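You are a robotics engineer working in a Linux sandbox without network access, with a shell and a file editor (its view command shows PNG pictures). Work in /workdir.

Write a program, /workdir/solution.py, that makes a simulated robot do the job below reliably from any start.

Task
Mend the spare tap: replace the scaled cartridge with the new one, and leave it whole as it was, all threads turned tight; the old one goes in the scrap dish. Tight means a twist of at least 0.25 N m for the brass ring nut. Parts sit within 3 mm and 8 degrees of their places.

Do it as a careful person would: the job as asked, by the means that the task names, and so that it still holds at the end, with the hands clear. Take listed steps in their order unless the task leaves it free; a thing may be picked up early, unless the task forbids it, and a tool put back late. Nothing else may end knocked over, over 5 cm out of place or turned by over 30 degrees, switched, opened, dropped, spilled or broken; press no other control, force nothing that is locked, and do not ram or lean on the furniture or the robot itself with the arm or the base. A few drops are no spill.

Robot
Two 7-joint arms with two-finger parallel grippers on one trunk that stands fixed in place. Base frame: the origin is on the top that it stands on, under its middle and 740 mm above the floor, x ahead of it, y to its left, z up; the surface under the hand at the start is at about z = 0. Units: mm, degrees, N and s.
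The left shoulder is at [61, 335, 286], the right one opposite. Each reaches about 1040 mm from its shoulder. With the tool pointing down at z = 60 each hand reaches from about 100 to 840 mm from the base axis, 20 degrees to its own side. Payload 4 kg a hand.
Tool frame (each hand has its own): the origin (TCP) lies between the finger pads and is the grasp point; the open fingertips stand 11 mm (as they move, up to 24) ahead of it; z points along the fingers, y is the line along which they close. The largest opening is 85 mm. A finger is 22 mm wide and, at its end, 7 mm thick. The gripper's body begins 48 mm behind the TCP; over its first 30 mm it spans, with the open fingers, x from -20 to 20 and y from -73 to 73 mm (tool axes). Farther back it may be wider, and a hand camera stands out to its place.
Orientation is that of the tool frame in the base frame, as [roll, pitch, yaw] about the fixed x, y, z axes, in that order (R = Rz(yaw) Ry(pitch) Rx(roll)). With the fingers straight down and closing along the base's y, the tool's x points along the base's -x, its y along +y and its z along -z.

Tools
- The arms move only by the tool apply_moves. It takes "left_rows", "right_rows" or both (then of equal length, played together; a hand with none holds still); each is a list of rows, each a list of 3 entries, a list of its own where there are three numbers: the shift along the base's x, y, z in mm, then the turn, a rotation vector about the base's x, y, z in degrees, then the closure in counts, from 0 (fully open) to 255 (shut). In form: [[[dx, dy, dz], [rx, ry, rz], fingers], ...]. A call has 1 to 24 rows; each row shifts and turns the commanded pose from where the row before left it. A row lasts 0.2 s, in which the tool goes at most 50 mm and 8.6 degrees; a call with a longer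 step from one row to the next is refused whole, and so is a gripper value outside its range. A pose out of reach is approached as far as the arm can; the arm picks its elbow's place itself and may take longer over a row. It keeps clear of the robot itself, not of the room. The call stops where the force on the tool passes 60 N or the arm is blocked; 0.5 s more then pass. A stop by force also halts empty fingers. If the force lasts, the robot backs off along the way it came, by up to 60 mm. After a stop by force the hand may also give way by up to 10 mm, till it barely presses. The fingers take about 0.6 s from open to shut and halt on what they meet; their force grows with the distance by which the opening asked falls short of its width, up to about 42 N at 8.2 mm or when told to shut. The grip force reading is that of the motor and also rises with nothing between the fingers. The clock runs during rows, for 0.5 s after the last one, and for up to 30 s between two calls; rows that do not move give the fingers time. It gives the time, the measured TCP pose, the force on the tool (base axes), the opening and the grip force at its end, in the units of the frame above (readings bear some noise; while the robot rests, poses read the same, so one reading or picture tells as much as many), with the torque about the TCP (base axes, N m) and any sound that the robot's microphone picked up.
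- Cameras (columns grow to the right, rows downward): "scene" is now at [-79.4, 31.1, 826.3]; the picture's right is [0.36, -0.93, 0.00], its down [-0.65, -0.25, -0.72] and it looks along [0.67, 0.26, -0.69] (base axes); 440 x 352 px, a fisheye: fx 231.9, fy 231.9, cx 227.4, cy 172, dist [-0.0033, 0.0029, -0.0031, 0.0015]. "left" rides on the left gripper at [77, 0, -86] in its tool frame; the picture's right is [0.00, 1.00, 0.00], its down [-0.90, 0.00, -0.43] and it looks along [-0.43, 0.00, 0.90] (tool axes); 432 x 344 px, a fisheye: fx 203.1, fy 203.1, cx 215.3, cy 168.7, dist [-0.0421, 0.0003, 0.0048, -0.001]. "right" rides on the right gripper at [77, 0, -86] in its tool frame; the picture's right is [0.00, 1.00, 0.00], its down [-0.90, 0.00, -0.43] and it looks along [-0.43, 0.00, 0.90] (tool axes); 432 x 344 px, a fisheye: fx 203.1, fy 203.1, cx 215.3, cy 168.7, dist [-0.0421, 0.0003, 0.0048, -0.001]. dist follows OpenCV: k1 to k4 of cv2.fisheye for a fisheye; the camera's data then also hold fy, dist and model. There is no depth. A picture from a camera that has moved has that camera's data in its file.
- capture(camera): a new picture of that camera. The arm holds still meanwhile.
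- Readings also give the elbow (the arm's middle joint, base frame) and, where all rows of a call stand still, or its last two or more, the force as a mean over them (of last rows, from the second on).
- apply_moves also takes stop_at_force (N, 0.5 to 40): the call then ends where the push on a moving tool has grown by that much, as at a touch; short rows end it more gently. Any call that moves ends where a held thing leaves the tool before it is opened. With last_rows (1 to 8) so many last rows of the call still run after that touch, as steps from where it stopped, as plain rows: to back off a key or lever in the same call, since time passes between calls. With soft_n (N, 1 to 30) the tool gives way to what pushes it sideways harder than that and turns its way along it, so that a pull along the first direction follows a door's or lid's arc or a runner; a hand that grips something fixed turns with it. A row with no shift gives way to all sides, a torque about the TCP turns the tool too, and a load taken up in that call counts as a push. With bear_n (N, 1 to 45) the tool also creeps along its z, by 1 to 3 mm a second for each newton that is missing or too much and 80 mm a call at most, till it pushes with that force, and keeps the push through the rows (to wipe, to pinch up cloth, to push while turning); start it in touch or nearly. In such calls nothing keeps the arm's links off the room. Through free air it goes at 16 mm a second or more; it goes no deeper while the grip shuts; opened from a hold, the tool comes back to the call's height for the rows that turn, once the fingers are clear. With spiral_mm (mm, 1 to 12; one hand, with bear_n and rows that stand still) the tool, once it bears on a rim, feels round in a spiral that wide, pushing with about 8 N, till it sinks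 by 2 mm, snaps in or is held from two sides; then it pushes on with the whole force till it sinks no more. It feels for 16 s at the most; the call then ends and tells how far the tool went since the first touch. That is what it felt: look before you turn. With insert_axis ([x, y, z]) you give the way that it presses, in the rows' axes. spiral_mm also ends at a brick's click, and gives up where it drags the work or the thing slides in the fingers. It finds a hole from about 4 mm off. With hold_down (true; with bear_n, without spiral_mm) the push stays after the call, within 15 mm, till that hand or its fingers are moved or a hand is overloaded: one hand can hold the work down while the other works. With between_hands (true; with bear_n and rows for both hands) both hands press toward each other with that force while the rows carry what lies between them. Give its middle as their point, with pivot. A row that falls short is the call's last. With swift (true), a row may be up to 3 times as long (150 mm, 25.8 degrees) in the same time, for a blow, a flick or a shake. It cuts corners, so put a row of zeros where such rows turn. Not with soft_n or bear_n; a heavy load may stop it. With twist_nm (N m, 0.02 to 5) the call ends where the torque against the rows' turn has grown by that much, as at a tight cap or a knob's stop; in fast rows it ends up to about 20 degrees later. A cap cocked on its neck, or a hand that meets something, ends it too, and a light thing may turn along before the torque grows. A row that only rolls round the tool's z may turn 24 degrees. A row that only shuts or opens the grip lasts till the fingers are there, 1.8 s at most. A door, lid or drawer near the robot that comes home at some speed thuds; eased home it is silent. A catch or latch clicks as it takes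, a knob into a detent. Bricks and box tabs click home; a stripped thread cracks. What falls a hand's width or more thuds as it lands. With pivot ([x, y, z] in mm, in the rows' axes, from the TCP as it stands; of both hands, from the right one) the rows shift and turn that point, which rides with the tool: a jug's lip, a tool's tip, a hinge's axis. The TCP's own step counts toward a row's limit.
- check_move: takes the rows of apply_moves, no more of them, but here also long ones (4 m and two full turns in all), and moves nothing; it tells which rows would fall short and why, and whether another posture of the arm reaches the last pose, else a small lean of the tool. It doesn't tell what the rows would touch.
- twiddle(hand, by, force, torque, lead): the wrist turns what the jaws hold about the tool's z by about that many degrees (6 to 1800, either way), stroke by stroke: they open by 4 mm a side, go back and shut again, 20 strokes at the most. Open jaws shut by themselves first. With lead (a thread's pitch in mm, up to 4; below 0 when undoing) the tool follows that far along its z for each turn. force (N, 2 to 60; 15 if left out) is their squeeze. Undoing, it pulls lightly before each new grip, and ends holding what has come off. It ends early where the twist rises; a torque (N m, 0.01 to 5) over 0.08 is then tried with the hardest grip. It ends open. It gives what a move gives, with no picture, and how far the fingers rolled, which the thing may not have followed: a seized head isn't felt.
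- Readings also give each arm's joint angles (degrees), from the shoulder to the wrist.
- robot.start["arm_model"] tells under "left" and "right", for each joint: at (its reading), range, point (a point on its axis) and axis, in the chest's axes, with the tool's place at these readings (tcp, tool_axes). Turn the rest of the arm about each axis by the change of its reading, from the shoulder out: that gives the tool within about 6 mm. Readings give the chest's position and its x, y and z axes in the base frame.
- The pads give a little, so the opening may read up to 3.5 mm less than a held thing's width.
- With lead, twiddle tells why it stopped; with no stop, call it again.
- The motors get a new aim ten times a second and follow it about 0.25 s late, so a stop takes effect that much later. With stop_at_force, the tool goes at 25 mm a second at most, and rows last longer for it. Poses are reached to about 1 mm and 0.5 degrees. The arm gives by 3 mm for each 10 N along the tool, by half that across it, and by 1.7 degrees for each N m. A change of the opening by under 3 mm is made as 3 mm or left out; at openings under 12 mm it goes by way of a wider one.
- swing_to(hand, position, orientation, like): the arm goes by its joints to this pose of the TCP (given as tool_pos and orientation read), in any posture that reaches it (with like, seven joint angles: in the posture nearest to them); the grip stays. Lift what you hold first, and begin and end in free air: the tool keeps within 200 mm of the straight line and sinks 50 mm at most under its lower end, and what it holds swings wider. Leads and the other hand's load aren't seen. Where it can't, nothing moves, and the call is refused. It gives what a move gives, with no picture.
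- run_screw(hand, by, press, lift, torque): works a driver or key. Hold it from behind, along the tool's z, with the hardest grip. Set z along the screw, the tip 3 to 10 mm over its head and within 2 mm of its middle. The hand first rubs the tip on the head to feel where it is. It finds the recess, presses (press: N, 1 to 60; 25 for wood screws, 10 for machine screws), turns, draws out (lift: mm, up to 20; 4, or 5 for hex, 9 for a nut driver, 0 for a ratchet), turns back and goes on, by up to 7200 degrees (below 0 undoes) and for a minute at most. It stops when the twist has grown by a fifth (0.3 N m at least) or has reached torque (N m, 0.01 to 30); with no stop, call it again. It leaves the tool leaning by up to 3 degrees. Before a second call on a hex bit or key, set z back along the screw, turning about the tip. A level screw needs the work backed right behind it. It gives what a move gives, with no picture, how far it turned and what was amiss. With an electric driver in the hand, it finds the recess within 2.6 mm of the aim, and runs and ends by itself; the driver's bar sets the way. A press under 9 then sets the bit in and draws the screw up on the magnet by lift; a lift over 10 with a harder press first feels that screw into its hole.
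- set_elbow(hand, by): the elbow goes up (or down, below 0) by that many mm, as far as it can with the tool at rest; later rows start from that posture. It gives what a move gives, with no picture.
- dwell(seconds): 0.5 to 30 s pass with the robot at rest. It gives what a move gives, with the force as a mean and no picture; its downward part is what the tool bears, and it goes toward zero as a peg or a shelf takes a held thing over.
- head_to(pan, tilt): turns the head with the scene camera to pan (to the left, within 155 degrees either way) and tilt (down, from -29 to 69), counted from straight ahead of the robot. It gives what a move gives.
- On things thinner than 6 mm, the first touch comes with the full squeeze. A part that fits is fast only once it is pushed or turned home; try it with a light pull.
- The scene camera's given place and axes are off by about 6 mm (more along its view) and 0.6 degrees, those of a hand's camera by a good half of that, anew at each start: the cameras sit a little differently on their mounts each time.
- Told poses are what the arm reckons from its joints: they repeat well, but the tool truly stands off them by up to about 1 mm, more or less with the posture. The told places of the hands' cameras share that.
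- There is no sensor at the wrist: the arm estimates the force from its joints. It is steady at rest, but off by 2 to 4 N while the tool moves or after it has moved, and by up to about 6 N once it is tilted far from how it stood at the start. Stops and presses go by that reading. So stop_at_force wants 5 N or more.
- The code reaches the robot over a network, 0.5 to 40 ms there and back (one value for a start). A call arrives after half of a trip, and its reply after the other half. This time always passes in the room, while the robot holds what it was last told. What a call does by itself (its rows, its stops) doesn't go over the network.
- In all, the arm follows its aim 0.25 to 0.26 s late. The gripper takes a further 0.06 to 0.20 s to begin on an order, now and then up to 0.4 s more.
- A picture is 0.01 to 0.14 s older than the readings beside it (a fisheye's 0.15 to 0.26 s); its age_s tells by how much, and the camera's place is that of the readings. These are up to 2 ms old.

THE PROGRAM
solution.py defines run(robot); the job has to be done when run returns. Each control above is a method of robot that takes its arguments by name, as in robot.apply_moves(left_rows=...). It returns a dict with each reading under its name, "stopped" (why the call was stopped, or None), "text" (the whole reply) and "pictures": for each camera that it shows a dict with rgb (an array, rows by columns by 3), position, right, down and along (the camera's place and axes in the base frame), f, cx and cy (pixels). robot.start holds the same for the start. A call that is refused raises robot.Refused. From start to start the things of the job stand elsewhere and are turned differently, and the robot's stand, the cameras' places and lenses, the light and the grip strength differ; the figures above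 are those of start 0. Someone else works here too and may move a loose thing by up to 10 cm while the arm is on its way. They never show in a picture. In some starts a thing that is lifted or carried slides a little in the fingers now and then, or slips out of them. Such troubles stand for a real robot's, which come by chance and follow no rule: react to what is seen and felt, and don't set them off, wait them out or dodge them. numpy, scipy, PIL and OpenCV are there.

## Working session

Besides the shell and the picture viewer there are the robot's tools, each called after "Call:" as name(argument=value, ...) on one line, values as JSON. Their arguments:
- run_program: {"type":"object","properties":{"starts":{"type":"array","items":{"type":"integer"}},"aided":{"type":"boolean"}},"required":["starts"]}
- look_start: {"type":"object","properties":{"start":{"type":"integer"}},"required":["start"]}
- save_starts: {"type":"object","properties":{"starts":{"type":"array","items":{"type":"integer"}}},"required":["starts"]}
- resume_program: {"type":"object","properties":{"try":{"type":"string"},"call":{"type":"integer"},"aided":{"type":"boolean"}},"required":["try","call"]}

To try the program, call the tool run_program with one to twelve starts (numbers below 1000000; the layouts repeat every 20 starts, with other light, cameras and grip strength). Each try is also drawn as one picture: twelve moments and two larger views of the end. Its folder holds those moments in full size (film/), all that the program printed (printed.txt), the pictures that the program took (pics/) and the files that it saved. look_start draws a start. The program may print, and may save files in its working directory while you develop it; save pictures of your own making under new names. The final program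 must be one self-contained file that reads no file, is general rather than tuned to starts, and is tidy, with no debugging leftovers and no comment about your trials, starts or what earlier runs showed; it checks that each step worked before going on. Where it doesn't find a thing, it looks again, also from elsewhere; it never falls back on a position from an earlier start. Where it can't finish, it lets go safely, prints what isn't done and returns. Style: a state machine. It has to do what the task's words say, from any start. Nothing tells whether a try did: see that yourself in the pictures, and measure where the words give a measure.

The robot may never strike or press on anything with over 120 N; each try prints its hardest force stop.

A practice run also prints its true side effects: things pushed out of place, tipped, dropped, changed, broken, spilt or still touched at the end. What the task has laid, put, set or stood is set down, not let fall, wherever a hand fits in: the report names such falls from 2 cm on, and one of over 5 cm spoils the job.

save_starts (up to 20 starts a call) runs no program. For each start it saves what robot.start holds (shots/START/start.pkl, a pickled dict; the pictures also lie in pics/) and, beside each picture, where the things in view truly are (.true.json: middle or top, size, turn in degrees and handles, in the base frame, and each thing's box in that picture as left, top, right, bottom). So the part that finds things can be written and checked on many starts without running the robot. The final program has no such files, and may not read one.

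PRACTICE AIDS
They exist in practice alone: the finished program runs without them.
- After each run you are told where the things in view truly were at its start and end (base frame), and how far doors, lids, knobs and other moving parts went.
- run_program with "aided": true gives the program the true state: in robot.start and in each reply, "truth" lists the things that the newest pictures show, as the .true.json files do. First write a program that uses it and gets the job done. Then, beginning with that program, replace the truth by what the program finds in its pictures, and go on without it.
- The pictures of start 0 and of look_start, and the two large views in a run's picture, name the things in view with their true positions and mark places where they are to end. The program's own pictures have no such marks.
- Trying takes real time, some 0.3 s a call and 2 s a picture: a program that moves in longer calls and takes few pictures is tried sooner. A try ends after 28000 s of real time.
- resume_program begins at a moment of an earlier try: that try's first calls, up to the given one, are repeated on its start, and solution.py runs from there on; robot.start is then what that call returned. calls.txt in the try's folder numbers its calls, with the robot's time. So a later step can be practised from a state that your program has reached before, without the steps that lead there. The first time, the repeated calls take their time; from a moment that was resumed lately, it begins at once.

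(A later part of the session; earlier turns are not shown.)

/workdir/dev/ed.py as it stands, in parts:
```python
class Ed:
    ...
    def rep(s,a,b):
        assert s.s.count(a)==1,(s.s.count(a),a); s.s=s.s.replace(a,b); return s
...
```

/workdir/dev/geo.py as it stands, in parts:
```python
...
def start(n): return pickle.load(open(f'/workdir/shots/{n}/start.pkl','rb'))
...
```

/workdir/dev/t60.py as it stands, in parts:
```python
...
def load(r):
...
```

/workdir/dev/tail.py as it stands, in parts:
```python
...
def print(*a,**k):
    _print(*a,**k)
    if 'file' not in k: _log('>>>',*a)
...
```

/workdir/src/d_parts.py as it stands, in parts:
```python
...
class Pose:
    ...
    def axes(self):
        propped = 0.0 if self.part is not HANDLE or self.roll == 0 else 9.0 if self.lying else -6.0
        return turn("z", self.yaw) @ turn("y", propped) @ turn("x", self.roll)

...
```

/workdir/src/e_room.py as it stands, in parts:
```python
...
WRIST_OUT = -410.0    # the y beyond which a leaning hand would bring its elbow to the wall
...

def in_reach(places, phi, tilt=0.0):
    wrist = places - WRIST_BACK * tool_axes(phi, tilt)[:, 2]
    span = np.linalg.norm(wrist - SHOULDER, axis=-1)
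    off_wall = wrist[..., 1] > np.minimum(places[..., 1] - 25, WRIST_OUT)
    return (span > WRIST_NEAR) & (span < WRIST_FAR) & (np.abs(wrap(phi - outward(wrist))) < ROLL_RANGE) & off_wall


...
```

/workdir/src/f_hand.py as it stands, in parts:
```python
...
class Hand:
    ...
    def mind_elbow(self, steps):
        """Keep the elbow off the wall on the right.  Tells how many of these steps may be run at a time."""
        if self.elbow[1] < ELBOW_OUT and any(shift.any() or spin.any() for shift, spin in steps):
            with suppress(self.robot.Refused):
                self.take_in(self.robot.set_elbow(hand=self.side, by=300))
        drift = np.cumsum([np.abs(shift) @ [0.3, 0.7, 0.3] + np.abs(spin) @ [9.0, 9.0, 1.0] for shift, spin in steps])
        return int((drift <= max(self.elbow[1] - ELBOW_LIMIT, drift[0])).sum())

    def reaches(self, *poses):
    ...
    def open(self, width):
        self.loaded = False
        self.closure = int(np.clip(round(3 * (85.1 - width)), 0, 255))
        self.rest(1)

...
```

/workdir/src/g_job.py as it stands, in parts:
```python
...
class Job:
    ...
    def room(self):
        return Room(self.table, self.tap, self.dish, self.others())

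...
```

```bash
cd /workdir; sed -n 330,640p src/g_job.py
```

```text
        home = part.crown + fingertip(part.span)
        hand.go(at(hand.place, home + 14), unwound(self.tap.yaw + 180, hand.place) if part is NUT else None)
        hand.open(part.span)
        self.check_tap()
        hand.go(at(self.tap.place, home + 10))
        hand.lower(home - 6)
        if part in (DOME, HANDLE):
            hand.rest(12, bear_n=32)
        error = hand.place[2] - home
        if abs(error) > 3:
            raise Trouble("it is not home")
        self.where[part] = FITTED
        hand.nudge(14)
        hand.rise()
        return self.choose

    def finish(self):
        """Take the hand clear."""
        self.hand.open(85)
        self.hand.travel(at(self.tap.place, 330), self.tap.yaw + 180)
        print("The tap is mended.")

    def recover(self):
        """Get the hands clear after a trouble, and go on from where the parts are."""
        hand = self.hand
        if not hand.loaded and self.helper.closure == 255 and self.helper.opening > 4:
            return self.take_back
        self.dismiss_helper()
        if hand.loaded:
            hand.rise()
            return self.park
        if self.where.get(self.part) is HELD:
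            self.where[self.part] = LOST
        hand.open(min(hand.opening + 16, 85))
        hand.rise()
        if self.misses % 2 == 0:
            hand.go_home()
        return self.choose if self.table else self.survey

    def give_up(self):
        """Rest whatever is held, let go of it, and tell what is left to do."""
        for hand in (self.hand, self.helper):
            with suppress(Trouble, self.robot.Refused):
                if hand.closure == 255 and hand.opening > 4:
                    hand.lower(10, 5.0)
                hand.open(85)
                hand.rise()
        for part, where in self.where.items():
            if where is not (SCRAPPED if part is OLD else FITTED):
                print(f"Not done: the {part.name} is {where if isinstance(where, str) else 'on the table'}.")

    # ------------------------------------------------------------ looking

    def others(self):
        """The poses of the parts on the table, but for the one that is being worked on."""
        return [pose for part, pose in self.where.items() if isinstance(pose, Pose) and part is not self.part]

    def room(self):
        return Room(self.table, self.tap, self.dish, self.others())

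    def look_out(self, lookout):
        self.hand.travel(np.array(lookout[0], float), lookout[1])

    def seek(self, find, name):
        """Look over the table from several places."""
        for lookout in LOOKOUTS:
            self.look_out(lookout)
            found = find(self.hand.look())
            if found:
                return found
        raise Trouble(f"the {name} is not to be seen")

    def sightings(self, view, within, expected=None):
        """The poses that a view may show for the part on these cells of TABLE."""
        hidden = self.room().hidden_from(view.place, expected and expected.ground)
        hidden |= morph(self.table.height > 0, cv2.MORPH_DILATE, 24)
        return [self.doubted(pose) for pose in find_poses(view, self.part, hidden, within, self.table.floor, expected)]

    def doubted(self, pose):
        """The pose with a lower score where it was wrongly seen before, or where another part lies."""
        wrong = [other for other in self.mistaken if other.part is pose.part] + 2 * self.others()
        return replace(pose, score=pose.score - 0.1 * sum(apart(other.ground, pose.ground) < 25 for other in wrong))

    def lose(self, pose, reason):
        self.where[self.part] = LOST
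        self.mistaken.append(pose)
        raise Trouble(reason)

    def likeliest(self, expected):
        """The best sighting near a pose in a new picture, or None."""
        poses = self.sightings(self.hand.look(), TABLE.disc(expected.ground, 130), expected)
        return max((pose for pose in poses if pose.score > LIKELY + 0.07), key=lambda pose: pose.score, default=None)

    def locate(self, expected):
        """Find the part near where it is expected, with a second look from aside if need be."""
        hand = self.hand
        pose = self.likeliest(expected)
        if not pose:
            hand.go(hand.place + 30 * UP - 40 * heading(hand.phi))
            pose = self.likeliest(expected) or self.lose(expected, "it is not where it was")
        if pose.lying and expected.lying and self.part in (DOME, NUT):    # their two ends look much alike
            pose.yaw = expected.yaw + wrap(2 * (pose.yaw - expected.yaw)) / 2
        self.where[self.part] = pose
        return pose

    def has_moved(self, pose):
        """Whether the part that should be between the fingers is plainly seen to be elsewhere."""
        seen = self.likeliest(pose)
        if seen and seen.score > SURE:
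            if apart(seen.ground, pose.ground) > 12 or self.part is HANDLE and not seen.matches(pose):
                self.where[self.part] = seen
        return self.where[self.part] is not pose

    def tap_moved(self):
        """Look at the tap again.  Tells how far it is from where it was thought to be."""
        def find(view):
            rough = find_tap([view], self.tap.yaw)
            return rough and fit_tap([view], rough)[0]

        view = self.hand.look()
        was, self.tap = self.tap, fit_tap([view], self.tap)[0] or find(view) or self.seek(find, "tap")
        return apart(was.place, self.tap.place) + abs(wrap(was.yaw - self.tap.yaw)) / 2

    def check_tap(self):
        """Look at the tap from close by, and be back in the same place if that took a search."""
        hand = self.hand
        place, phi = hand.place, hand.phi
        if self.tap_moved() > 5:
            raise Trouble("the tap has moved")
        if np.linalg.norm(hand.place - place) > 5:
            hand.travel(place, phi)

    # ------------------------------------------------------------ handling

    def over_tap(self, z, phi):
        facing = phi - self.tap.yaw
        for _ in range(4):
            self.hand.travel(at(self.tap.place, TRAVEL), self.tap.yaw + facing)
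            if self.tap_moved() < 5 and apart(self.hand.place, self.tap.place) < 10:
                self.hand.go(at(self.tap.place, z))
                if self.tap_moved() < 2 and apart(self.hand.place, self.tap.place) < 10:
                    return
        raise Trouble("the tap does not stay in its place")

    def lift(self, pose, tilt=None):
        """Carry up a part that is to be set down in this pose, with the tool's tilt as it is or as given."""
        hand = self.hand
        hand.loaded, self.where[self.part], self.misses, self.tried = True, HELD, 0, []
        self.held, self.facing, self.held_tilt = pose, pose.yaw - hand.phi, hand.tilt if tilt is None else tilt
        hand.rise()

    def roll_helper(self, roll):
        self.helper.roll(roll - self.helper_roll, 10.0)
        self.helper_roll = roll

    def dismiss_helper(self):
        if self.helper_roll is not None:
            self.helper.open(55)
            self.helper.slide(70 * LEFTWARD)
            self.roll_helper(0.0)
            self.helper.go(LEFT_REST, -90.0, 0.0)
            self.helper_roll = None

    def regrip_nut(self, risen, side):
        hand = self.hand
        hand.open(NUT.width + 13)
        hand.roll(outward(self.tap.place) + side - hand.phi, 15.0)
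        hand.go(at(self.tap.place, NUT.seat + NUT.hold + risen))
        if not hand.grip(NUT.width):
            raise Trouble("the fingers did not close on it")

    def tighten(self, risen):
        """Turn the nut slowly until the fingers slip round it.

        Tells the twist that it took: the highest readings, less what open fingers read.
        """
        self.regrip_nut(risen, 90)
        peak = np.mean(sorted(self.hand.feel_twists())[-3:])
        self.hand.open(NUT.width + 14)
        return peak - np.mean(self.hand.feel_twists())

    def follows_pull(self):
        hand = self.hand
        z = hand.place[2]
        if not hand.nudge(9, 3.0, stop_at_force=13) and hand.place[2] > z + 6:
            return True
        hand.nudge(z - hand.place[2] - 2)
        return False

    def unscrew(self, risen):
        """Half a turn at a time, drawing the nut up as it goes, until it follows a pull."""
        for _ in range(14):
            self.regrip_nut(min(risen, THREAD_LENGTH), -90)
            self.hand.nudge(1.5)
            self.hand.roll(180, 12.0)
            risen += THREAD_PITCH / 2
            if risen >= THREAD_LENGTH and self.follows_pull():
                return
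        raise Trouble("it does not come free")

    def footing(self, tilts):
        """A pose on the table for the held part, a phi, and the tilts at which the hand has room there.

        On a crowded table these fall short of those asked for, and the part tips the rest of the way.
        """
        room = self.room()
        for less in (0, 10, 20):
            tilts = np.clip(tilts, TILT_BACK + less, TILT_MOST)
            for spot, phi in room.free_spots(self.held, self.facing, tilts, self.tap.place):
                phi = unwound(phi, spot)
                pose = Pose(self.part, spot, phi + self.facing, self.held.roll)
                grips = [(pose.grip(phi, tilt), phi, tilt) for tilt in tilts]
                if self.hand.reaches((at(spot, TRAVEL), phi, tilts[0]), *grips):
                    return pose, phi, tilts
        raise Trouble("there is no free place for it")

    def put_down(self, *later):
        """Set the held part down where the hand also has room for these later tilts.

        Tells the part's pose and the last tilt that there is room for.
        """
        pose, phi, tilts = self.footing([self.held_tilt, *later])
        grip = pose.grip(phi, tilts[0])
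        self.hand.travel(at(grip, TRAVEL), phi, tilts[0])
        try:
            self.set_down(grip)
        except Trouble:
            self.table.bare &= ~TABLE.disc(pose.ground, 20)
            raise
        self.where[self.part] = pose
        return pose, tilts[-1]

    def set_down(self, place):
        """Lower the held part until it rests, with the TCP near this place, and let go."""
        hand = self.hand
        hand.go(place + 40 * UP, step=25.0)
        if not hand.lower(0) or hand.place[2] > place[2] + 32:
            raise Trouble("it finds no footing")
        hand.open(hand.opening + 16)

    def dish_spot(self):
        """A place in the dish, and the phi and tilt that reach it with the cartridge least tipped."""
        phi = outward(self.dish.place)
        for tip in (0, 8, -8, 16, -16, 24, -24, 32, -32):
            for shift in (0, 15):
                spot, tilt = self.dish.place + shift * heading(phi), self.held_tilt + tip
                if in_reach(spot + self.held.hold * UP, phi, tilt) and in_reach(at(spot, TRAVEL), phi, tilt):
                    return spot, phi, tilt
        raise Trouble("the dish is out of reach")

    def plan_grip(self, pose):
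        """The best grip that the arm reaches, and unlike those that have failed."""
        if pose.part is HANDLE:    # its lever is in the fingers' way unless it lies upside down
            askew = [0] if pose.lying else range(0, 180, 15) if pose.roll else [0, 20, -20, 40, -40]
            phis, grips = pose.yaw + np.add.outer([0, 180], askew).ravel(), [Grip(pose.yaw + 180, second=0.0)]
        elif pose.lying:
            phis, grips = pose.yaw + np.add.outer([0, 90, 180, 270], [0, 30, -30]).ravel(), []
        else:
            phis = outward(pose.ground) + np.arange(-135.0, 136.0, 15.0)
            grips = [Grip(phi, second=90.0) for phi in phis[:-6] if pose.part is not OLD]
        grips += [Grip(phi, tilt, slack) for phi in phis
                  for tilt in np.arange(-TILT_MOST, TILT_MOST + 1, 10.0) for slack in (Grip.slack, 10.0)]
        room = self.room()
        grips = [(room.grip_worth(pose, grip), grip) for grip in grips]
        grips = sorted((pair for pair in grips if pair[0] > HOPELESS),
                       key=lambda pair: 12 * sum(map(pair[1].likeness, self.tried)) - pair[0])
        for _, grip in grips[:30]:
            place = pose.grip(grip.phi, grip.tilt)
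            phi, tilt = unwound(grip.phi, place), grip.tilt
            rolled = phi + (grip.second or 0)
            if self.hand.reaches((at(place, TRAVEL), phi, tilt), (place, phi, tilt), (place, rolled, tilt)):
                self.tried.append(grip)
                return grip
        self.lose(pose, "it is out of reach")

    def close_in(self, planned, grip):
        """Come down round a part in two stages, looking before and after each.  Tells whether all went to plan."""
        hand, phi = self.hand, grip.phi
        for last in (False, True):
            pose = self.locate(planned)
            if not pose.matches(planned):
                self.tried.pop()
                return False
            if self.part is HANDLE or pose.lying:
                phi += wrap(pose.yaw - planned.yaw)
            planned, place = pose, pose.grip(phi, grip.tilt)
            z = place[2] if last else pose.top + 45
            hand.go(at(place, hand.place[2]), unwound(phi, place))
            hand.lower(z, 5.0, 7.0)
            if hand.place[2] > z + 6:
                return False
        return not self.has_moved(pose)


def run(robot):
    Job(robot).run()
```

```bash
cd /workdir; cat dev/tail.py dev/f.sh dev/build.sh; ls runs | tail -30; ls runs/035_start410 | head; grep -n "leant" runs/0[34]*/log.txt | cut -c1-260 | head -30
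```

```text
# ======== DEV
import pickle as _pk, time as _tm
SLIPS=4; SLIP_P=dict(handle=.3,dome=.5,ring=.6,scaled=.3,new=.4)
_S=dict(state='',truth={},job=None,t0=_tm.time(),n=0)
def _log(*a):
    with open('log.txt','a') as f: print(*a,file=f)
def _name(part,T):
    key={HANDLE:'handle',DOME:'dome',NUT:'nut',OLD:'scaled',NEW:'new cart'}[part]
    return next((T[k] for k in T if key in k and 'goal' not in k and 'centre' in T[k]),None)
class _Robot:
    def __init__(s,r): s.r=r; s.start=r.start; s.Refused=r.Refused
    def __getattr__(s,k): return getattr(s.r,k)
    def check_move(s,**k):
        r=s.r.check_move(**k); _S['n']+=1
        if 'short' in r['text']: _log(_S['n'],'  CHECK',r['text'][:200])
        return r
    def apply_moves(s,**k):
        j=_S['job']
        if DEV_EXTRA and j.hand.loaded and 'right_rows' in k and len(k)==1 and _S.get('load')!=id(j.held):
            _S['load']=id(j.held); _S['keep']=j.held; _S['at']=None
            rng=_S.setdefault('rng',np.random.default_rng(int(abs(s.start['right_tool_pos'][0]*1000+s.start['pictures']['right']['rgb'].sum()))+DEV_EXTRA))
            c=_S.setdefault('slips',Counter())
            if c[j.stage()]<1 and sum(c.values())<SLIPS and rng.random()<SLIP_P[j.part.name.split()[0]]: _S['at']=int(rng.choice([1,2,3,5,7,9,12])); c[j.stage()]+=1
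        if DEV_EXTRA and j.hand.loaded and _S.get('at') is not None and 'right_rows' in k and len(k)==1:
            rows=k['right_rows']; n=_S['at']; _S['at']-=len(rows)
            if n<=len(rows):
                _S['at']=None; z=[[0,0,0],[0,0,0]]
                s.r.apply_moves(right_rows=rows[:max(n,1)]+[z+[int(3*(85.1-j.hand.opening-5))]]*3); _S['n']+=1; _log('>>> INJECTED SLIP')
                s.r.apply_moves(right_rows=[z+[int(3*(85.1-j.hand.opening-5))]]); k=dict(right_rows=[z+[255]])
        r=s.r.apply_moves(**k); _S['n']+=1
        h='right' if 'right_rows' in k else 'left'
        rows=k[h+'_rows']; d=np.sum([x[0] for x in rows],0); a=np.sum([x[1] for x in rows],0)
        ex=[l for l in r['text'].split('\n') if not l.startswith(('clock','left_','right_','chest','head')) and 'joints allow' not in l and 'as much as' not in l and 'so far' not in l]
        _log(f"{_S['n']} {r['clock']:.0f} {'L ' if h=='left' else ''}{_S['state']} d{np.round(d,1).tolist()} a{a[2]:.0f} g{rows[0][2]}",{x:y for x,y in k.items() if x!=h+'_rows'} or '','p',r[h+'_tool_pos'],'F',r[h+'_contact_force'],'Tz',r[h+'_ft_torque'][2],'w',r[h+'_grip_width'],'j',np.round(r[h+'_joint angles'])[[0,1,2,6]].astype(int).tolist(),'STOP' if r['stopped'] else '',ex or '')
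        return r
    def swing_to(s,**k):
        r=s.r.swing_to(**k); _S['n']+=1; h=k['hand']; _log(_S['n'],r['clock'],'SWING',h,r[h+'_tool_pos'],r[h+'_joint angles'],r['stopped']); return r
    def set_elbow(s,**k):
        e0=_S['job'].hand.elbow; p0=_S['job'].hand.place
        try: r=s.r.set_elbow(**k)
        except s.Refused as x: _log('ELBOW refused',x); raise
        _S['n']+=1; _log(_S['n'],r['clock'],'ELBOW',e0,r['right_elbow'],np.round(r['right_tool_pos']-p0,1),r['stopped'],[l for l in r['text'].split('\n') if 'elbow' in l and not l.startswith(('left_','right_'))]); return r
    def capture(s,camera):
        r=s.r.capture(camera=camera); _S['n']+=1; j=_S['job']; h=j.hand
        T={x['name']:x for x in r.get('truth') or []}; _S['truth']=T
        pz=lambda p:(p.ground,p.yaw,p.roll) if isinstance(p,Pose) else p
        m=dict(pic=r['pictures'][camera],truth=r.get('truth'),hand=(h.place,h.axes,h.opening) if camera=='right' else None,mount=h.mount,state=_S['state'],part=j.part and j.part.name,load=h.loaded and j.part.name,tap=j.tap and (j.tap.place,j.tap.yaw),n=_S['n'],where={k.name:pz(v) for k,v in j.where.items()},dish=j.dish and (j.dish.place,j.dish.yaw),bare=j.table and np.packbits(j.table.bare),height=j.table and j.table.height.astype(np.uint16) if 'search' in _S['state'] else None)
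        _pk.dump(m,open(f"v{_S['n']:03d}_{_S['state'].replace(':','_')}.pkl",'wb'))
        t=j.part and _name(j.part,T)
        if t and not h.loaded: _log('   TRUE',j.part.name,t['centre'],'yaw',t['yaw'],'tilt',t['tilt'])
        if h.loaded and t:
            c=np.array(t['centre'])-(34.5*heading(t['yaw']) if j.part is HANDLE else 0)
            _log('   INHAND',j.part.name,'rel',np.round((c-h.place)@h.axes-[0,0,j.part.hold-j.part.height/2],1).tolist(),'tilt',t['tilt'],'yaw',round(wrap(t['yaw']-h.phi)),'z',h.place[2])
        return r
_fp=find_poses
def find_poses(view,part,*a,**k):
    t0=_tm.process_time(); P=_fp(view,part,*a,**k)
    _log('   FOUND',part.name,[(np.round(p.ground,1).tolist(),round(wrap(p.yaw)),p.roll,round(float(p.score),2)) for p in sorted(P,key=lambda p:-p.score)[:3]],f'{_tm.process_time()-t0:.1f}s'); return P
for _k in 'clear_view survey calibrate choose search take_off pick_off park scrap fetch drag_clear stand_up hand_over take_back offer straighten screw press finish recover give_up'.split():
    def _wrap(f,k):
        def g(self,*a):
            _S['state']=k+':'+(self.part.name.split()[0] if self.part else ''); return f(self,*a)
        g.__name__=k; return g
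    if hasattr(Job,_k): setattr(Job,_k,_wrap(getattr(Job,_k),_k))
_tm0=Job.tap_moved
def _tm1(self):
    d=_tm0(self); T=_S['truth'].get('spare mixer tap')
    _log('   TAP moved',round(d,2),np.round(self.tap.place[:2],1).tolist(),T and np.round((self.tap.place-np.array(T['centre'])+35*heading(T['yaw']))[:2],1).tolist()); return d
Job.tap_moved=_tm1
_pg=Job.plan_grip
def _pg1(self,pose):
    g=_pg(self,pose); _log('   GRIP',round(g.phi),g.tilt,g.slack,g.second,'end' if pose.endwise(g.phi) else '','worth',round(float(self.room().grip_worth(pose,g)),1),'tried',len(self.tried)); return g
Job.plan_grip=_pg1
_print=print
def print(*a,**k):
    _print(*a,**k)
    if 'file' not in k: _log('>>>',*a)
if DEV_EXTRA:
    _lift=Job.lift
    def _lift2(self,pose,tilt=None):
        _lift(self,pose,tilt)
        if self.part is HANDLE and self.where[OLD] is SCRAPPED and _S['state'].startswith('fetch') and not pose.roll:
            e=float(np.random.default_rng().uniform(-18,18)); self.facing+=e; _log('>>> INJECTED YAW',e)
    Job.lift=_lift2
def run(robot):
    _pk.dump({k:v for k,v in robot.start.items()},open('start.pkl','wb'))
    j=Job(_Robot(robot)); _S['job']=j
    try: j.run()
    finally: print('real',round(_tm.time()-_S['t0']),'calls',_S['n'])
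sed "s/{'stop_at_force': \([0-9.]*\)}/sf\1/; s/, /,/g; s/stopped in row.*the torque grew.*/TWIST/; s/d\[0.0,0.0,0.0\] //; s/ a-\?0 / /" | cut -c1-${1:-170}
#!/bin/bash
# build.sh final | dev [extra]
cd /workdir
if [ "$1" = final ]; then cat src/[a-g]_*.py > solution.py
else (cat src/[a-g]_*.py; echo "DEV_EXTRA=${2:-0}"; cat dev/tail.py; [ -n "$3" ] && cat dev/$3) > solution.py; fi
python3 -c "import ast;ast.parse(open('solution.py').read())" && wc -l solution.py
035_start411
036_start412
036_start413
036_start414
036_start415
036_start416
036_start417
036_start418
036_start419
036_start420
036_start421
036_start422
036_start423
037_start403
037_start405
037_start424
037_start425
037_start426
037_start427
037_start428
037_start429
037_start430
037_start431
037_start432
037_start433
038_start403
039_start403
040_start403
041_start403
042_start403
calls.txt
film
film.png
log.txt
pics
printed.txt
solution.py
start.pkl
v005_survey_.pkl
v007_survey_.pkl
runs/030_start315/log.txt:665:624 1000 stand_up:ring d[-6.5, -6.7, -2.1] a0 g68  p [457.2, -370.7, 26.0] F [1.5, 1.4, 0.0] Tz 0.3 w 62.7 j [-55, 49, -39, -37] STOP ['the right upper arm leant on something, up to 158 N', 'stopped in row 5 (right hand): the arm 
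runs/030_start315/log.txt:667:625 1001 recover:ring d[0.0, 0.0, 0.0] a0 g19  p [457.5, -370.7, 26.0] F [1.5, 2.0, 0.5] Tz 0.29 w 78.9 j [-55, 49, -39, -37]  ['the right upper arm leant on something, up to 46 N']
runs/030_start315/log.txt:702:662 1054 stand_up:ring d[-6.7, -6.8, 0.7] a-0 g66  p [460.4, -371.1, 26.8] F [3.2, 1.4, -1.7] Tz 0.31 w 63.3 j [-55, 49, -39, -80] STOP ['the right upper arm leant on something, up to 156 N', 'stopped in row 5 (right hand): the ar
runs/030_start315/log.txt:704:663 1055 recover:ring d[0.0, 0.0, 0.0] a0 g17  p [460.4, -370.8, 26.7] F [3.0, 1.7, -1.7] Tz 0.29 w 79.2 j [-55, 49, -39, -80]  ['the right upper arm leant on something, up to 6 N']
runs/030_start315/log.txt:742:700 1110 stand_up:ring d[-7.0, -5.9, 0.8] a0 g68  p [458.7, -361.1, 26.1] F [1.6, 1.4, 0.1] Tz 0.27 w 62.7 j [-54, 49, -39, -82] STOP ['the right upper arm leant on something, up to 128 N', 'stopped in row 5 (right hand): the arm 
runs/035_start410/log.txt:466:443 710 park:dome d[-0.3, -0.1, -0.1] a-0 g255  p [536.4, -451.2, 213.8] F [-2.1, 0.2, -5.1] Tz 0.03 w 51.3 j [-79, 40, -77, 87]  ['the right upper arm leant on something, up to 15 N']
runs/042_start403/log.txt:160:151 644 park:ring d[0.2, -0.1, -143.0] a0 g255  p [331.6, -105.9, 84.0] F [-2.8, -0.4, -1.5] Tz -0.09 w 46.4 j [-43, 64, -53, 174] STOP ['the right upper arm leant on something, up to 61 N', 'stopped in row 7 (right hand): the arm
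```

```bash
cd /workdir; sed -n 445,480p runs/035_start410/log.txt | bash dev/f.sh 220; echo; sed -n 140,175p runs/042_start403/log.txt | bash dev/f.sh 220
```

```text
   FOUND dome cover [([547.4,-449.5,0.0],91,90,0.71),([547.0,-449.5,0.0],91,90,0.71),([511.4,-455.2,0.0],-82,90,0.41)] 0.8s
419 669 fetch:dome d[0.0,0.0,-8.9] g9 sf6.0 p [547.1,-449.8,27.4] F [-2.0,1.1,-0.6] Tz 0.02 w 82.1 j [-10,46,7,27]  
420 670 fetch:dome d[0.0,0.0,8.9] g9  p [547.2,-450.1,36.0] F [-1.3,0.2,-0.4] Tz -0.16 w 82.1 j [-10,45,7,27]  
421 672 fetch:dome g255  p [547.1,-450.2,35.7] F [-1.3,0.2,-0.2] Tz -0.13 w 51.6 j [-10,45,7,27]  
422 674 fetch:dome d[0.0,0.0,179.3] g255  p [547.5,-450.2,215.6] F [-0.8,-2.0,-1.5] Tz -0.21 w 51.6 j [-8,30,9,24]  
424 677 stand_up:dome d[-21.7,130.5,-0.1] a36 g255  p [525.8,-319.3,216.5] F [-0.3,0.7,-0.9] Tz -0.04 w 51.6 j [0,26,-2,40]  
425 678 stand_up:dome d[-30.4,182.7,-0.2] a50 g255  p [495.9,-136.3,215.5] F [0.3,-0.8,-0.6] Tz -0.07 w 51.6 j [14,28,-15,62]  
426 681 stand_up:dome d[-39.1,234.9,-0.2] a65 g255  p [457.3,98.5,215.2] F [-0.4,-1.8,0.3] Tz -0.08 w 51.6 j [34,45,-30,98]  
427 682 stand_up:dome d[-4.3,26.1,-0.0] a7 g255  p [452.9,124.3,215.5] F [-2.5,-1.3,0.1] Tz -0.03 w 51.6 j [36,48,-31,103]  
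428 684 stand_up:dome d[-0.9,-0.3,-139.5] g255  p [452.3,124.7,76.3] F [-0.3,-0.2,-1.1] Tz 0.09 w 51.3 j [36,55,-29,100]  
429 689 stand_up:dome d[0.0,0.0,-47.0] g255 sf6.0 p [451.9,124.6,36.4] F [-0.7,-1.1,1.1] Tz 0.08 w 51.3 j [36,58,-28,99] STOP 
430 690 stand_up:dome d[0.0,0.0,-36.4] g255 sf6.0 p [451.9,124.6,36.4] F [-0.6,-1.0,1.4] Tz 0.03 w 51.3 j [36,58,-28,99] STOP 
431 691 stand_up:dome g53  p [451.8,124.6,36.3] F [-0.2,-0.7,0.8] Tz 0.03 w 67.3 j [36,58,-28,99]  
432 693 stand_up:dome d[-8.2,1.6,2.1] g53  p [444.4,125.6,38.6] F [-1.2,0.1,-2.6] Tz 0.06 w 67.3 j [66,54,-1,59]  
433 695 stand_up:dome g255  p [444.4,125.6,38.4] F [-1.0,0.6,-1.8] Tz 0.0 w 51.6 j [66,54,-1,59]  
434 697 stand_up:dome d[0.0,0.0,176.6] g255  p [444.2,125.1,215.4] F [-1.8,0.1,-3.9] Tz -0.08 w 51.6 j [63,40,-8,77]  
437 699 park:dome g255  p [443.7,126.2,215.2] F [-0.5,1.1,-2.2] Tz -0.12 w 51.6 j [40,46,-23,105]  
439 702 park:dome d[56.0,-351.9,-0.1] a-100 g255  p [500.5,-225.6,215.1] F [1.6,1.2,-1.9] Tz -0.09 w 51.3 j [14,24,1,52]  
440 705 park:dome d[36.0,-226.3,-0.1] a-65 g255  p [536.7,-451.7,215.4] F [0.9,1.0,-0.4] Tz -0.05 w 51.3 j [-2,30,20,24]  
441 706 park:dome d[-0.4,-0.1,-0.2] g255  p [535.9,-452.0,214.9] F [-1.5,0.0,-3.1] Tz 0.03 w 51.3 j [-6,18,16,34]  
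442 708 park:dome d[-0.3,-0.1,-0.1] g255  p [536.2,-450.8,214.3] F [-1.1,0.3,-4.0] Tz -0.1 w 51.3 j [-22,14,0,60]  
443 710 park:dome d[-0.3,-0.1,-0.1] g255  p [536.4,-451.2,213.8] F [-2.1,0.2,-5.1] Tz 0.03 w 51.3 j [-79,40,-77,87]  ['the right upper arm leant on something,up to 15 N']
444 714.5 ELBOW [100.2,-591.9,612.9] [139.0,-429.0,687.0] [-0.8  0.1  0.2] None []
445 716 park:dome d[-0.1,-0.0,-0.1] g255  p [536.0,-450.9,214.0] F [-3.2,0.9,-5.6] Tz -0.14 w 51.3 j [-46,21,-22,-6]  
446 716.5 ELBOW [157.1,-439.1,680.9] [157.1,-439.1,680.9] [0. 0. 0.] None []
447 719 park:dome d[-0.4,-1.1,-146.3] g255  p [534.5,-452.8,67.9] F [-2.1,0.5,-6.2] Tz -0.03 w 51.3 j [-37,52,-10,16]  
448 724 park:dome d[0.0,0.0,-47.9] g255 sf6.0 p [535.6,-452.7,26.3] F [-1.7,0.7,-2.8] Tz 0.06 w 51.3 j [-36,61,-9,18] STOP 
449 726 park:dome d[0.0,0.0,-26.3] g255 sf6.0 p [535.3,-452.7,26.2] F [-1.2,-0.2,-2.1] Tz 0.19 w 51.3 j [-36,61,-9,18] STOP 
450 727 park:dome g53  p [535.1,-452.6,25.8] F [-1.0,1.0,-3.6] Tz 0.02 w 67.3 j [-36,61,-9,18]  
451 727.4 ELBOW [352.9,-552.0,491.0] [352.9,-552.0,491.0] [ 0.1 -0.1  0.2] None []
452 728 park:dome d[0.0,0.0,23.6] g53  p [534.5,-452.5,49.3] F [-1.4,-0.2,-6.1] Tz 0.0 w 67.3 j [-37,56,-10,17]  
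453 728.9 ELBOW [336.8,-542.1,520.0] [336.9,-542.8,519.9] [ 0.2  0.  -0.3] None []
454 730 park:dome d[0.0,0.0,23.6] g53  p [534.7,-452.1,72.9] F [-1.4,1.3,-5.4] Tz -0.18 w 67.3 j [-37,51,-10,15]  
455 730.4 ELBOW [318.1,-531.1,550.9] [318.0,-530.9,550.0] [0.2 0.  0. ] None []
456 731 park:dome d[0.0,0.0,23.6] g53  p [534.6,-452.1,96.8] F [-2.4,0.6,-4.6] Tz -0.12 w 67.3 j [-38,46,-11,13]  
457 732.0 ELBOW [296.1,-518.3,580.1] [295.9,-517.9,579.2] [ 0.2 -0.1 -0.1] None []

127 604 fetch:ring a90 g66  p [115.1,196.5,25.3] F [-0.2,0.5,-1.1] Tz 0.07 w 63.2 j [69,52,-26,-37]  
128 606 fetch:ring g255  p [115.3,195.7,25.6] F [-0.6,-0.3,0.0] Tz 0.03 w 47.2 j [69,52,-26,-37]  
129 608 fetch:ring d[0.0,0.0,189.4] g255  p [115.4,195.9,214.9] F [-1.1,0.3,-3.1] Tz 0.07 w 47.2 j [65,38,-34,-30]  
131 612 stand_up:ring d[-35.4,-47.9,0.1] a-69 g255  p [80.3,148.3,215.5] F [0.3,-0.1,-2.1] Tz 0.08 w 47.2 j [76,29,-17,-95]  
132 615 stand_up:ring d[-0.3,-0.3,-150.5] g255  p [80.6,147.7,64.6] F [0.0,-0.7,-0.3] Tz 0.18 w 47.2 j [78,41,-14,-99]  
133 620 stand_up:ring d[0.0,0.0,-47.0] g255 sf6.0 p [80.4,148.2,25.7] F [0.3,-1.9,1.9] Tz 0.26 w 47.2 j [79,45,-13,-100] STOP 
134 621 stand_up:ring d[0.0,0.0,-25.7] g255 sf6.0 p [80.3,148.0,25.7] F [0.1,-1.7,1.9] Tz 0.3 w 47.2 j [79,45,-13,-100] STOP 
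135 622 stand_up:ring g66  p [80.3,148.0,25.6] F [0.2,-1.1,1.5] Tz 0.29 w 63.2 j [79,45,-13,-100]  
136 624 stand_up:ring d[8.8,-0.0,0.4] g66  p [89.8,148.1,26.3] F [0.4,-0.1,-1.2] Tz -0.08 w 63.2 j [45,61,-37,-69]  
137 626 stand_up:ring g255  p [89.8,148.1,26.1] F [0.7,-0.1,-0.9] Tz -0.04 w 46.8 j [45,61,-37,-69]  
138 628 stand_up:ring d[0.0,0.0,188.9] g255  p [89.9,148.0,214.8] F [0.5,-0.3,-2.8] Tz -0.14 w 46.8 j [42,44,-43,-76]  
141 630 park:ring g255  p [89.8,148.1,214.8] F [0.6,0.0,-2.8] Tz 0.06 w 46.8 j [68,31,-30,-100]  
143 633 park:ring d[242.2,-253.1,0.2] a90 g255  p [331.3,-105.3,214.5] F [-1.3,-0.8,-3.4] Tz 0.15 w 46.4 j [-2,21,-54,29]  
144 634 park:ring d[0.2,0.1,0.1] g255  p [332.1,-105.4,215.1] F [-2.1,-1.2,-2.8] Tz 0.2 w 46.4 j [-24,18,-66,46]  
145 635 park:ring d[0.2,0.1,0.1] g255  p [331.8,-105.0,215.3] F [-2.3,-0.5,-1.0] Tz 0.1 w 46.4 j [-43,24,-77,60]  
146 636.7 ELBOW [175.0,-452.0,672.1] [131.9,-376.0,698.0] [-0.1  0.   0. ] None []
147 638 park:ring d[0.2,0.1,0.1] g255  p [331.6,-105.5,215.0] F [-3.9,-1.1,-1.5] Tz -0.15 w 46.4 j [-45,23,-62,108]  
148 639.0 ELBOW [165.0,-449.1,675.7] [152.1,-397.1,691.0] [0.3 0.1 0.6] None []
149 640 park:ring d[0.2,0.1,0.1] g255  p [331.8,-104.9,215.6] F [-3.0,-1.2,-1.3] Tz -0.09 w 46.4 j [-44,30,-51,140]  
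150 642.2 ELBOW [202.1,-480.1,652.2] [201.0,-390.9,677.0] [0.1 0.1 0. ] None []
151 644 park:ring d[0.2,-0.1,-143.0] g255  p [331.6,-105.9,84.0] F [-2.8,-0.4,-1.5] Tz -0.09 w 46.4 j [-43,64,-53,174] STOP ['the right upper arm leant on something,up to 61 N','stopped in row 7 (right hand): the arm was
>>> park (ring nut): the arm was stopped: stopped in row 7 (right hand): the arm was blocked (upper arm on something outside); the commanded pose is now the measured one
152 645.2 ELBOW [330.8,-590.1,476.0] [331.0,-588.0,478.9] [-0.1  0.   0.6] None []
153 646 recover:ring d[0.0,0.0,21.8] g255  p [331.4,-105.7,106.6] F [-4.3,-0.9,-2.3] Tz -0.35 w 46.4 j [-42,58,-53,166]  
154 647.1 ELBOW [315.9,-575.1,512.9] [320.9,-533.1,546.0] [ 0.3  0.2 -0.1] None []
155 648 recover:ring d[0.0,0.0,21.8] g255  p [331.7,-105.5,128.5] F [-4.1,-1.0,-2.5] Tz -0.23 w 46.4 j [-37,47,-43,166]  
156 649.4 ELBOW [299.9,-516.9,577.0] [307.0,-427.1,613.0] [ 0.  -0.1 -0.1] None []
157 651 recover:ring d[0.0,0.0,87.3] g255  p [331.6,-105.6,214.9] F [-3.2,-0.9,-1.5] Tz -0.16 w 46.4 j [-21,22,-19,149]  
160 652 park:ring g255  p [331.6,-105.7,215.3] F [-2.3,-1.4,-2.1] Tz 0.0 w 46.4 j [-7,12,-13,127]  
161 653 park:ring g255  p [331.4,-106.4,215.2] F [-1.5,-0.1,-1.1] Tz 0.03 w 46.4 j [11,8,-6,100]  
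162 654 park:ring g255  p [331.6,-106.1,215.6] F [-0.9,1.0,-2.7] Tz 0.06 w 46.4 j [37,9,3,62]  
163 655 park:ring g255  p [331.4,-106.1,215.6] F [0.1,0.3,-3.5] Tz 0.16 w 46.4 j [42,12,3,52]  
165 658 park:ring d[-122.7,196.4,-0.4] a67 g255  p [209.8,90.1,215.3] F [0.3,-1.8,-2.6] Tz 0.24 w 46.4 j [58,25,-18,80]  
166 660 park:ring d[-68.1,109.1,-0.2] a37 g255  p [141.4,198.6,214.5] F [-1.0,-1.1,-2.7] Tz 0.12 w 46.4 j [68,37,-25,102]  
167 661 park:ring d[-0.5,0.5,0.3] g255  p [141.8,199.6,216.6] F [0.7,0.1,-1.1] Tz -0.16 w 46.4 j [53,54,-34,116]  
168 663 park:ring d[-0.3,0.3,0.2] g255  p [140.2,199.6,216.8] F [0.9,0.5,-2.9] Tz -0.04 w 46.4 j [50,68,-38,117]  
```

```bash
cd /workdir; python3 - <<'E'
import pickle,pprint
s=pickle.load(open('runs/035_start410/start.pkl','rb'))
pprint.pprint(s['arm_model']['right'],width=200)
print(s['chest position'],s['right_elbow'],s['right_joint angles'])
E
ls dev
```

```text
{'at': [33.26, 4.88, 0.11, 76.16, 0.06, 99.1, 146.89],
 'axis': [[0.0, 0.0, 1.0], [-0.5484, 0.8362, 0.0], [-0.0711, -0.0467, -0.9964], [-0.5468, 0.8373, -0.0002], [-0.827, -0.5401, -0.1558], [-0.5467, 0.8374, -0.0012], [0.0013, 0.0023, 1.0]],
 'point': [[60.0, -330.0, -128.3], [62.9, -334.5, 0.0], [81.4, -330.0, 209.7], [92.9, -314.9, 419.3], [261.8, -196.9, 451.7], [349.3, -139.6, 468.2], [349.0, -139.8, 300.8]],
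 'range': [[-175.0, 175.0], [-126.0, 126.0], [-175.0, 175.0], [2.0, 145.0], [-175.0, 175.0], [-117.0, 117.0], [-175.0, 175.0]],
 'slides': [False, False, False, False, False, False, False],
 'tcp': [348.8, -140.1, 158.7],
 'tool_axes': [[-1.0, -0.0005, 0.0013], [-0.0005, 1.0, -0.0023], [-0.0013, -0.0023, -1.0]]}
[-0.1, -0.0, 285.8] [93.0, -315.0, 704.9] [33.3, 4.9, 0.1, 76.2, 0.1, 99.1, 146.9]
after.txt
base.py
before.txt
build.sh
crops.py
data.py
e1.py
e10.py
e11.py
e12.py
e13.py
e14.py
e2.py
e3.py
e4.py
e5.py
e6.py
e7.py
e8.py
e9.py
ed.py
f.sh
geo.py
lib.py
mont.py
o0.txt
o1.txt
oldsel.pkl
oldtruth.pkl
oldxy.pkl
plot.py
probe.py
r_new.pkl
r_old.pkl
res.pkl
resume.py
src_020
src_027
src_030
src_031
src_032
src_035
t1.py
t10.py
t11.py
t12.py
t13.py
t14.py
t15.py
t16.py
t17.py
t18.py
t19.py
t2.py
t20.py
t21.py
t22.py
t23.py
t24.py
t25.py
t26.py
t3.py
t30.out
t30.pkl
t30.py
t31.py
t32.py
t33.py
t34.py
t35.py
t35_0.pkl
t35_1.pkl
t36.py
t37.py
t38.py
t39.pkl
t39.py
t4.py
t40.py
t41.py
t42.py
t43.py
t44.pkl
t44.py
t45.py
t46.py
t47.py
t48.py
t49.py
t5.py
t50.py
t51.py
t52.py
t53.py
t6.py
t60.py
t7.py
t8.py
t9.py
tail.py
v.py
x1.py
x2.py
x3.py
x4.py
```

```bash
cd /workdir; cp -r src dev/src_042; python3 - <<'E'
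import sys; sys.path.insert(0,'dev')
from ed import Ed
with Ed('src/e_room.py') as e:
    e.rep('''def in_reach(places, phi, tilt=0.0):
    wrist =''','''def in_reach(places, phi, tilt=0.0):
    """Whether the arm holds these poses with ease.  Leaning far back swings the elbow, which then needs more room."""
    wrist =''')
    e.rep('''np.minimum(places[..., 1] - 25, WRIST_OUT)
''','''np.minimum(places[..., 1] - 25, WRIST_OUT) + 5 * max(-tilt - 20, 0)
''')
with Ed('src/f_hand.py') as e:
    e.rep('''for shift, spin in steps])
        return int(''','''for shift, spin in steps])
        drift *= 1 + 2 * np.linalg.norm(self.axes[:2, 2])
        return int(''')
E
cat dev/t60.py; export PYTHONPATH=dev:$PYTHONPATH; dev/build.sh dev 0; python3 dev/t60.py
```

```text
import sys,glob,pickle,os,numpy as np,cv2
src=''.join(open(f).read() for f in sorted(glob.glob(os.environ.get('SRC','src')+'/[a-g]_*.py')))
exec(src)
def load(r):
    L=lambda x:pickle.load(open(x,'rb')); fs=sorted(glob.glob(r+'/v*.pkl')); st=L(r+'/start.pkl')
    d=L([f for f in fs if 'take_off' in f][0])
    V=lambda x:View(L(x)['pic'],L(x)['hand'],d['mount'])
    views=[View(st['pictures']['scene'])]+[View(st['pictures'][h],hand_state(st,h)) for h in('left','right')]
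    tap=Tap(*d['tap']); dish=Dish(*d['dish'])
    table=Table([*views,*[V(x) for x in [f for f in fs if 'survey' in f][-4:]],*[V(x) for x in [f for f in fs if 'calib' in f][-5:][:2]]],tap)
    P={p.name:p for p in(HANDLE,DOME,NUT,OLD,NEW)}
    d=L([f for f in fs if 'fetch_ring' in f][-1])
    where={P[k]:Pose(P[k],*w) for k,w in d['where'].items() if isinstance(w,tuple)}
    return table,tap,dish,where
if __name__=='__main__':
    table,tap,dish,where=load('runs/037_start403')
    room=Room(table,tap,dish,[p for k,p in where.items() if k is not NUT])
    h=np.clip(np.sqrt(room.height)*18,0,255).astype(np.uint8)
    im=cv2.applyColorMap(h,cv2.COLORMAP_VIRIDIS)
    for tilt in (-55,-50,-45,-40,35,0):
        S=room.free_spots(Pose(NUT,np.zeros(3)),90,(tilt,),tap.place)
        print(tilt,len(S),[(np.round(s[:2]).tolist(),p) for s,p in S[:3]])
    im=cv2.resize(im[::-1,::-1],None,fx=3.5,fy=3.5,interpolation=cv2.INTER_NEAREST); cv2.imwrite('pics/a.png',im)
1733 solution.py
-55 0 []
-50 0 []
-45 1 [([176.0, 268.0], np.float64(105.0))]
-40 2 [([152.0, 244.0], np.float64(90.0)), ([176.0, 268.0], np.float64(105.0))]
35 19 [([80.0, 148.0], np.float64(0.0)), ([128.0, 196.0], np.float64(330.0)), ([140.0, 208.0], np.float64(345.0))]
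0 30 [([116.0, 196.0], np.float64(330.0)), ([80.0, 184.0], np.float64(315.0)), ([152.0, 208.0], np.float64(345.0))]
```

```bash
cd /workdir; dev/build.sh dev 1
```

```text
1733 solution.py
```

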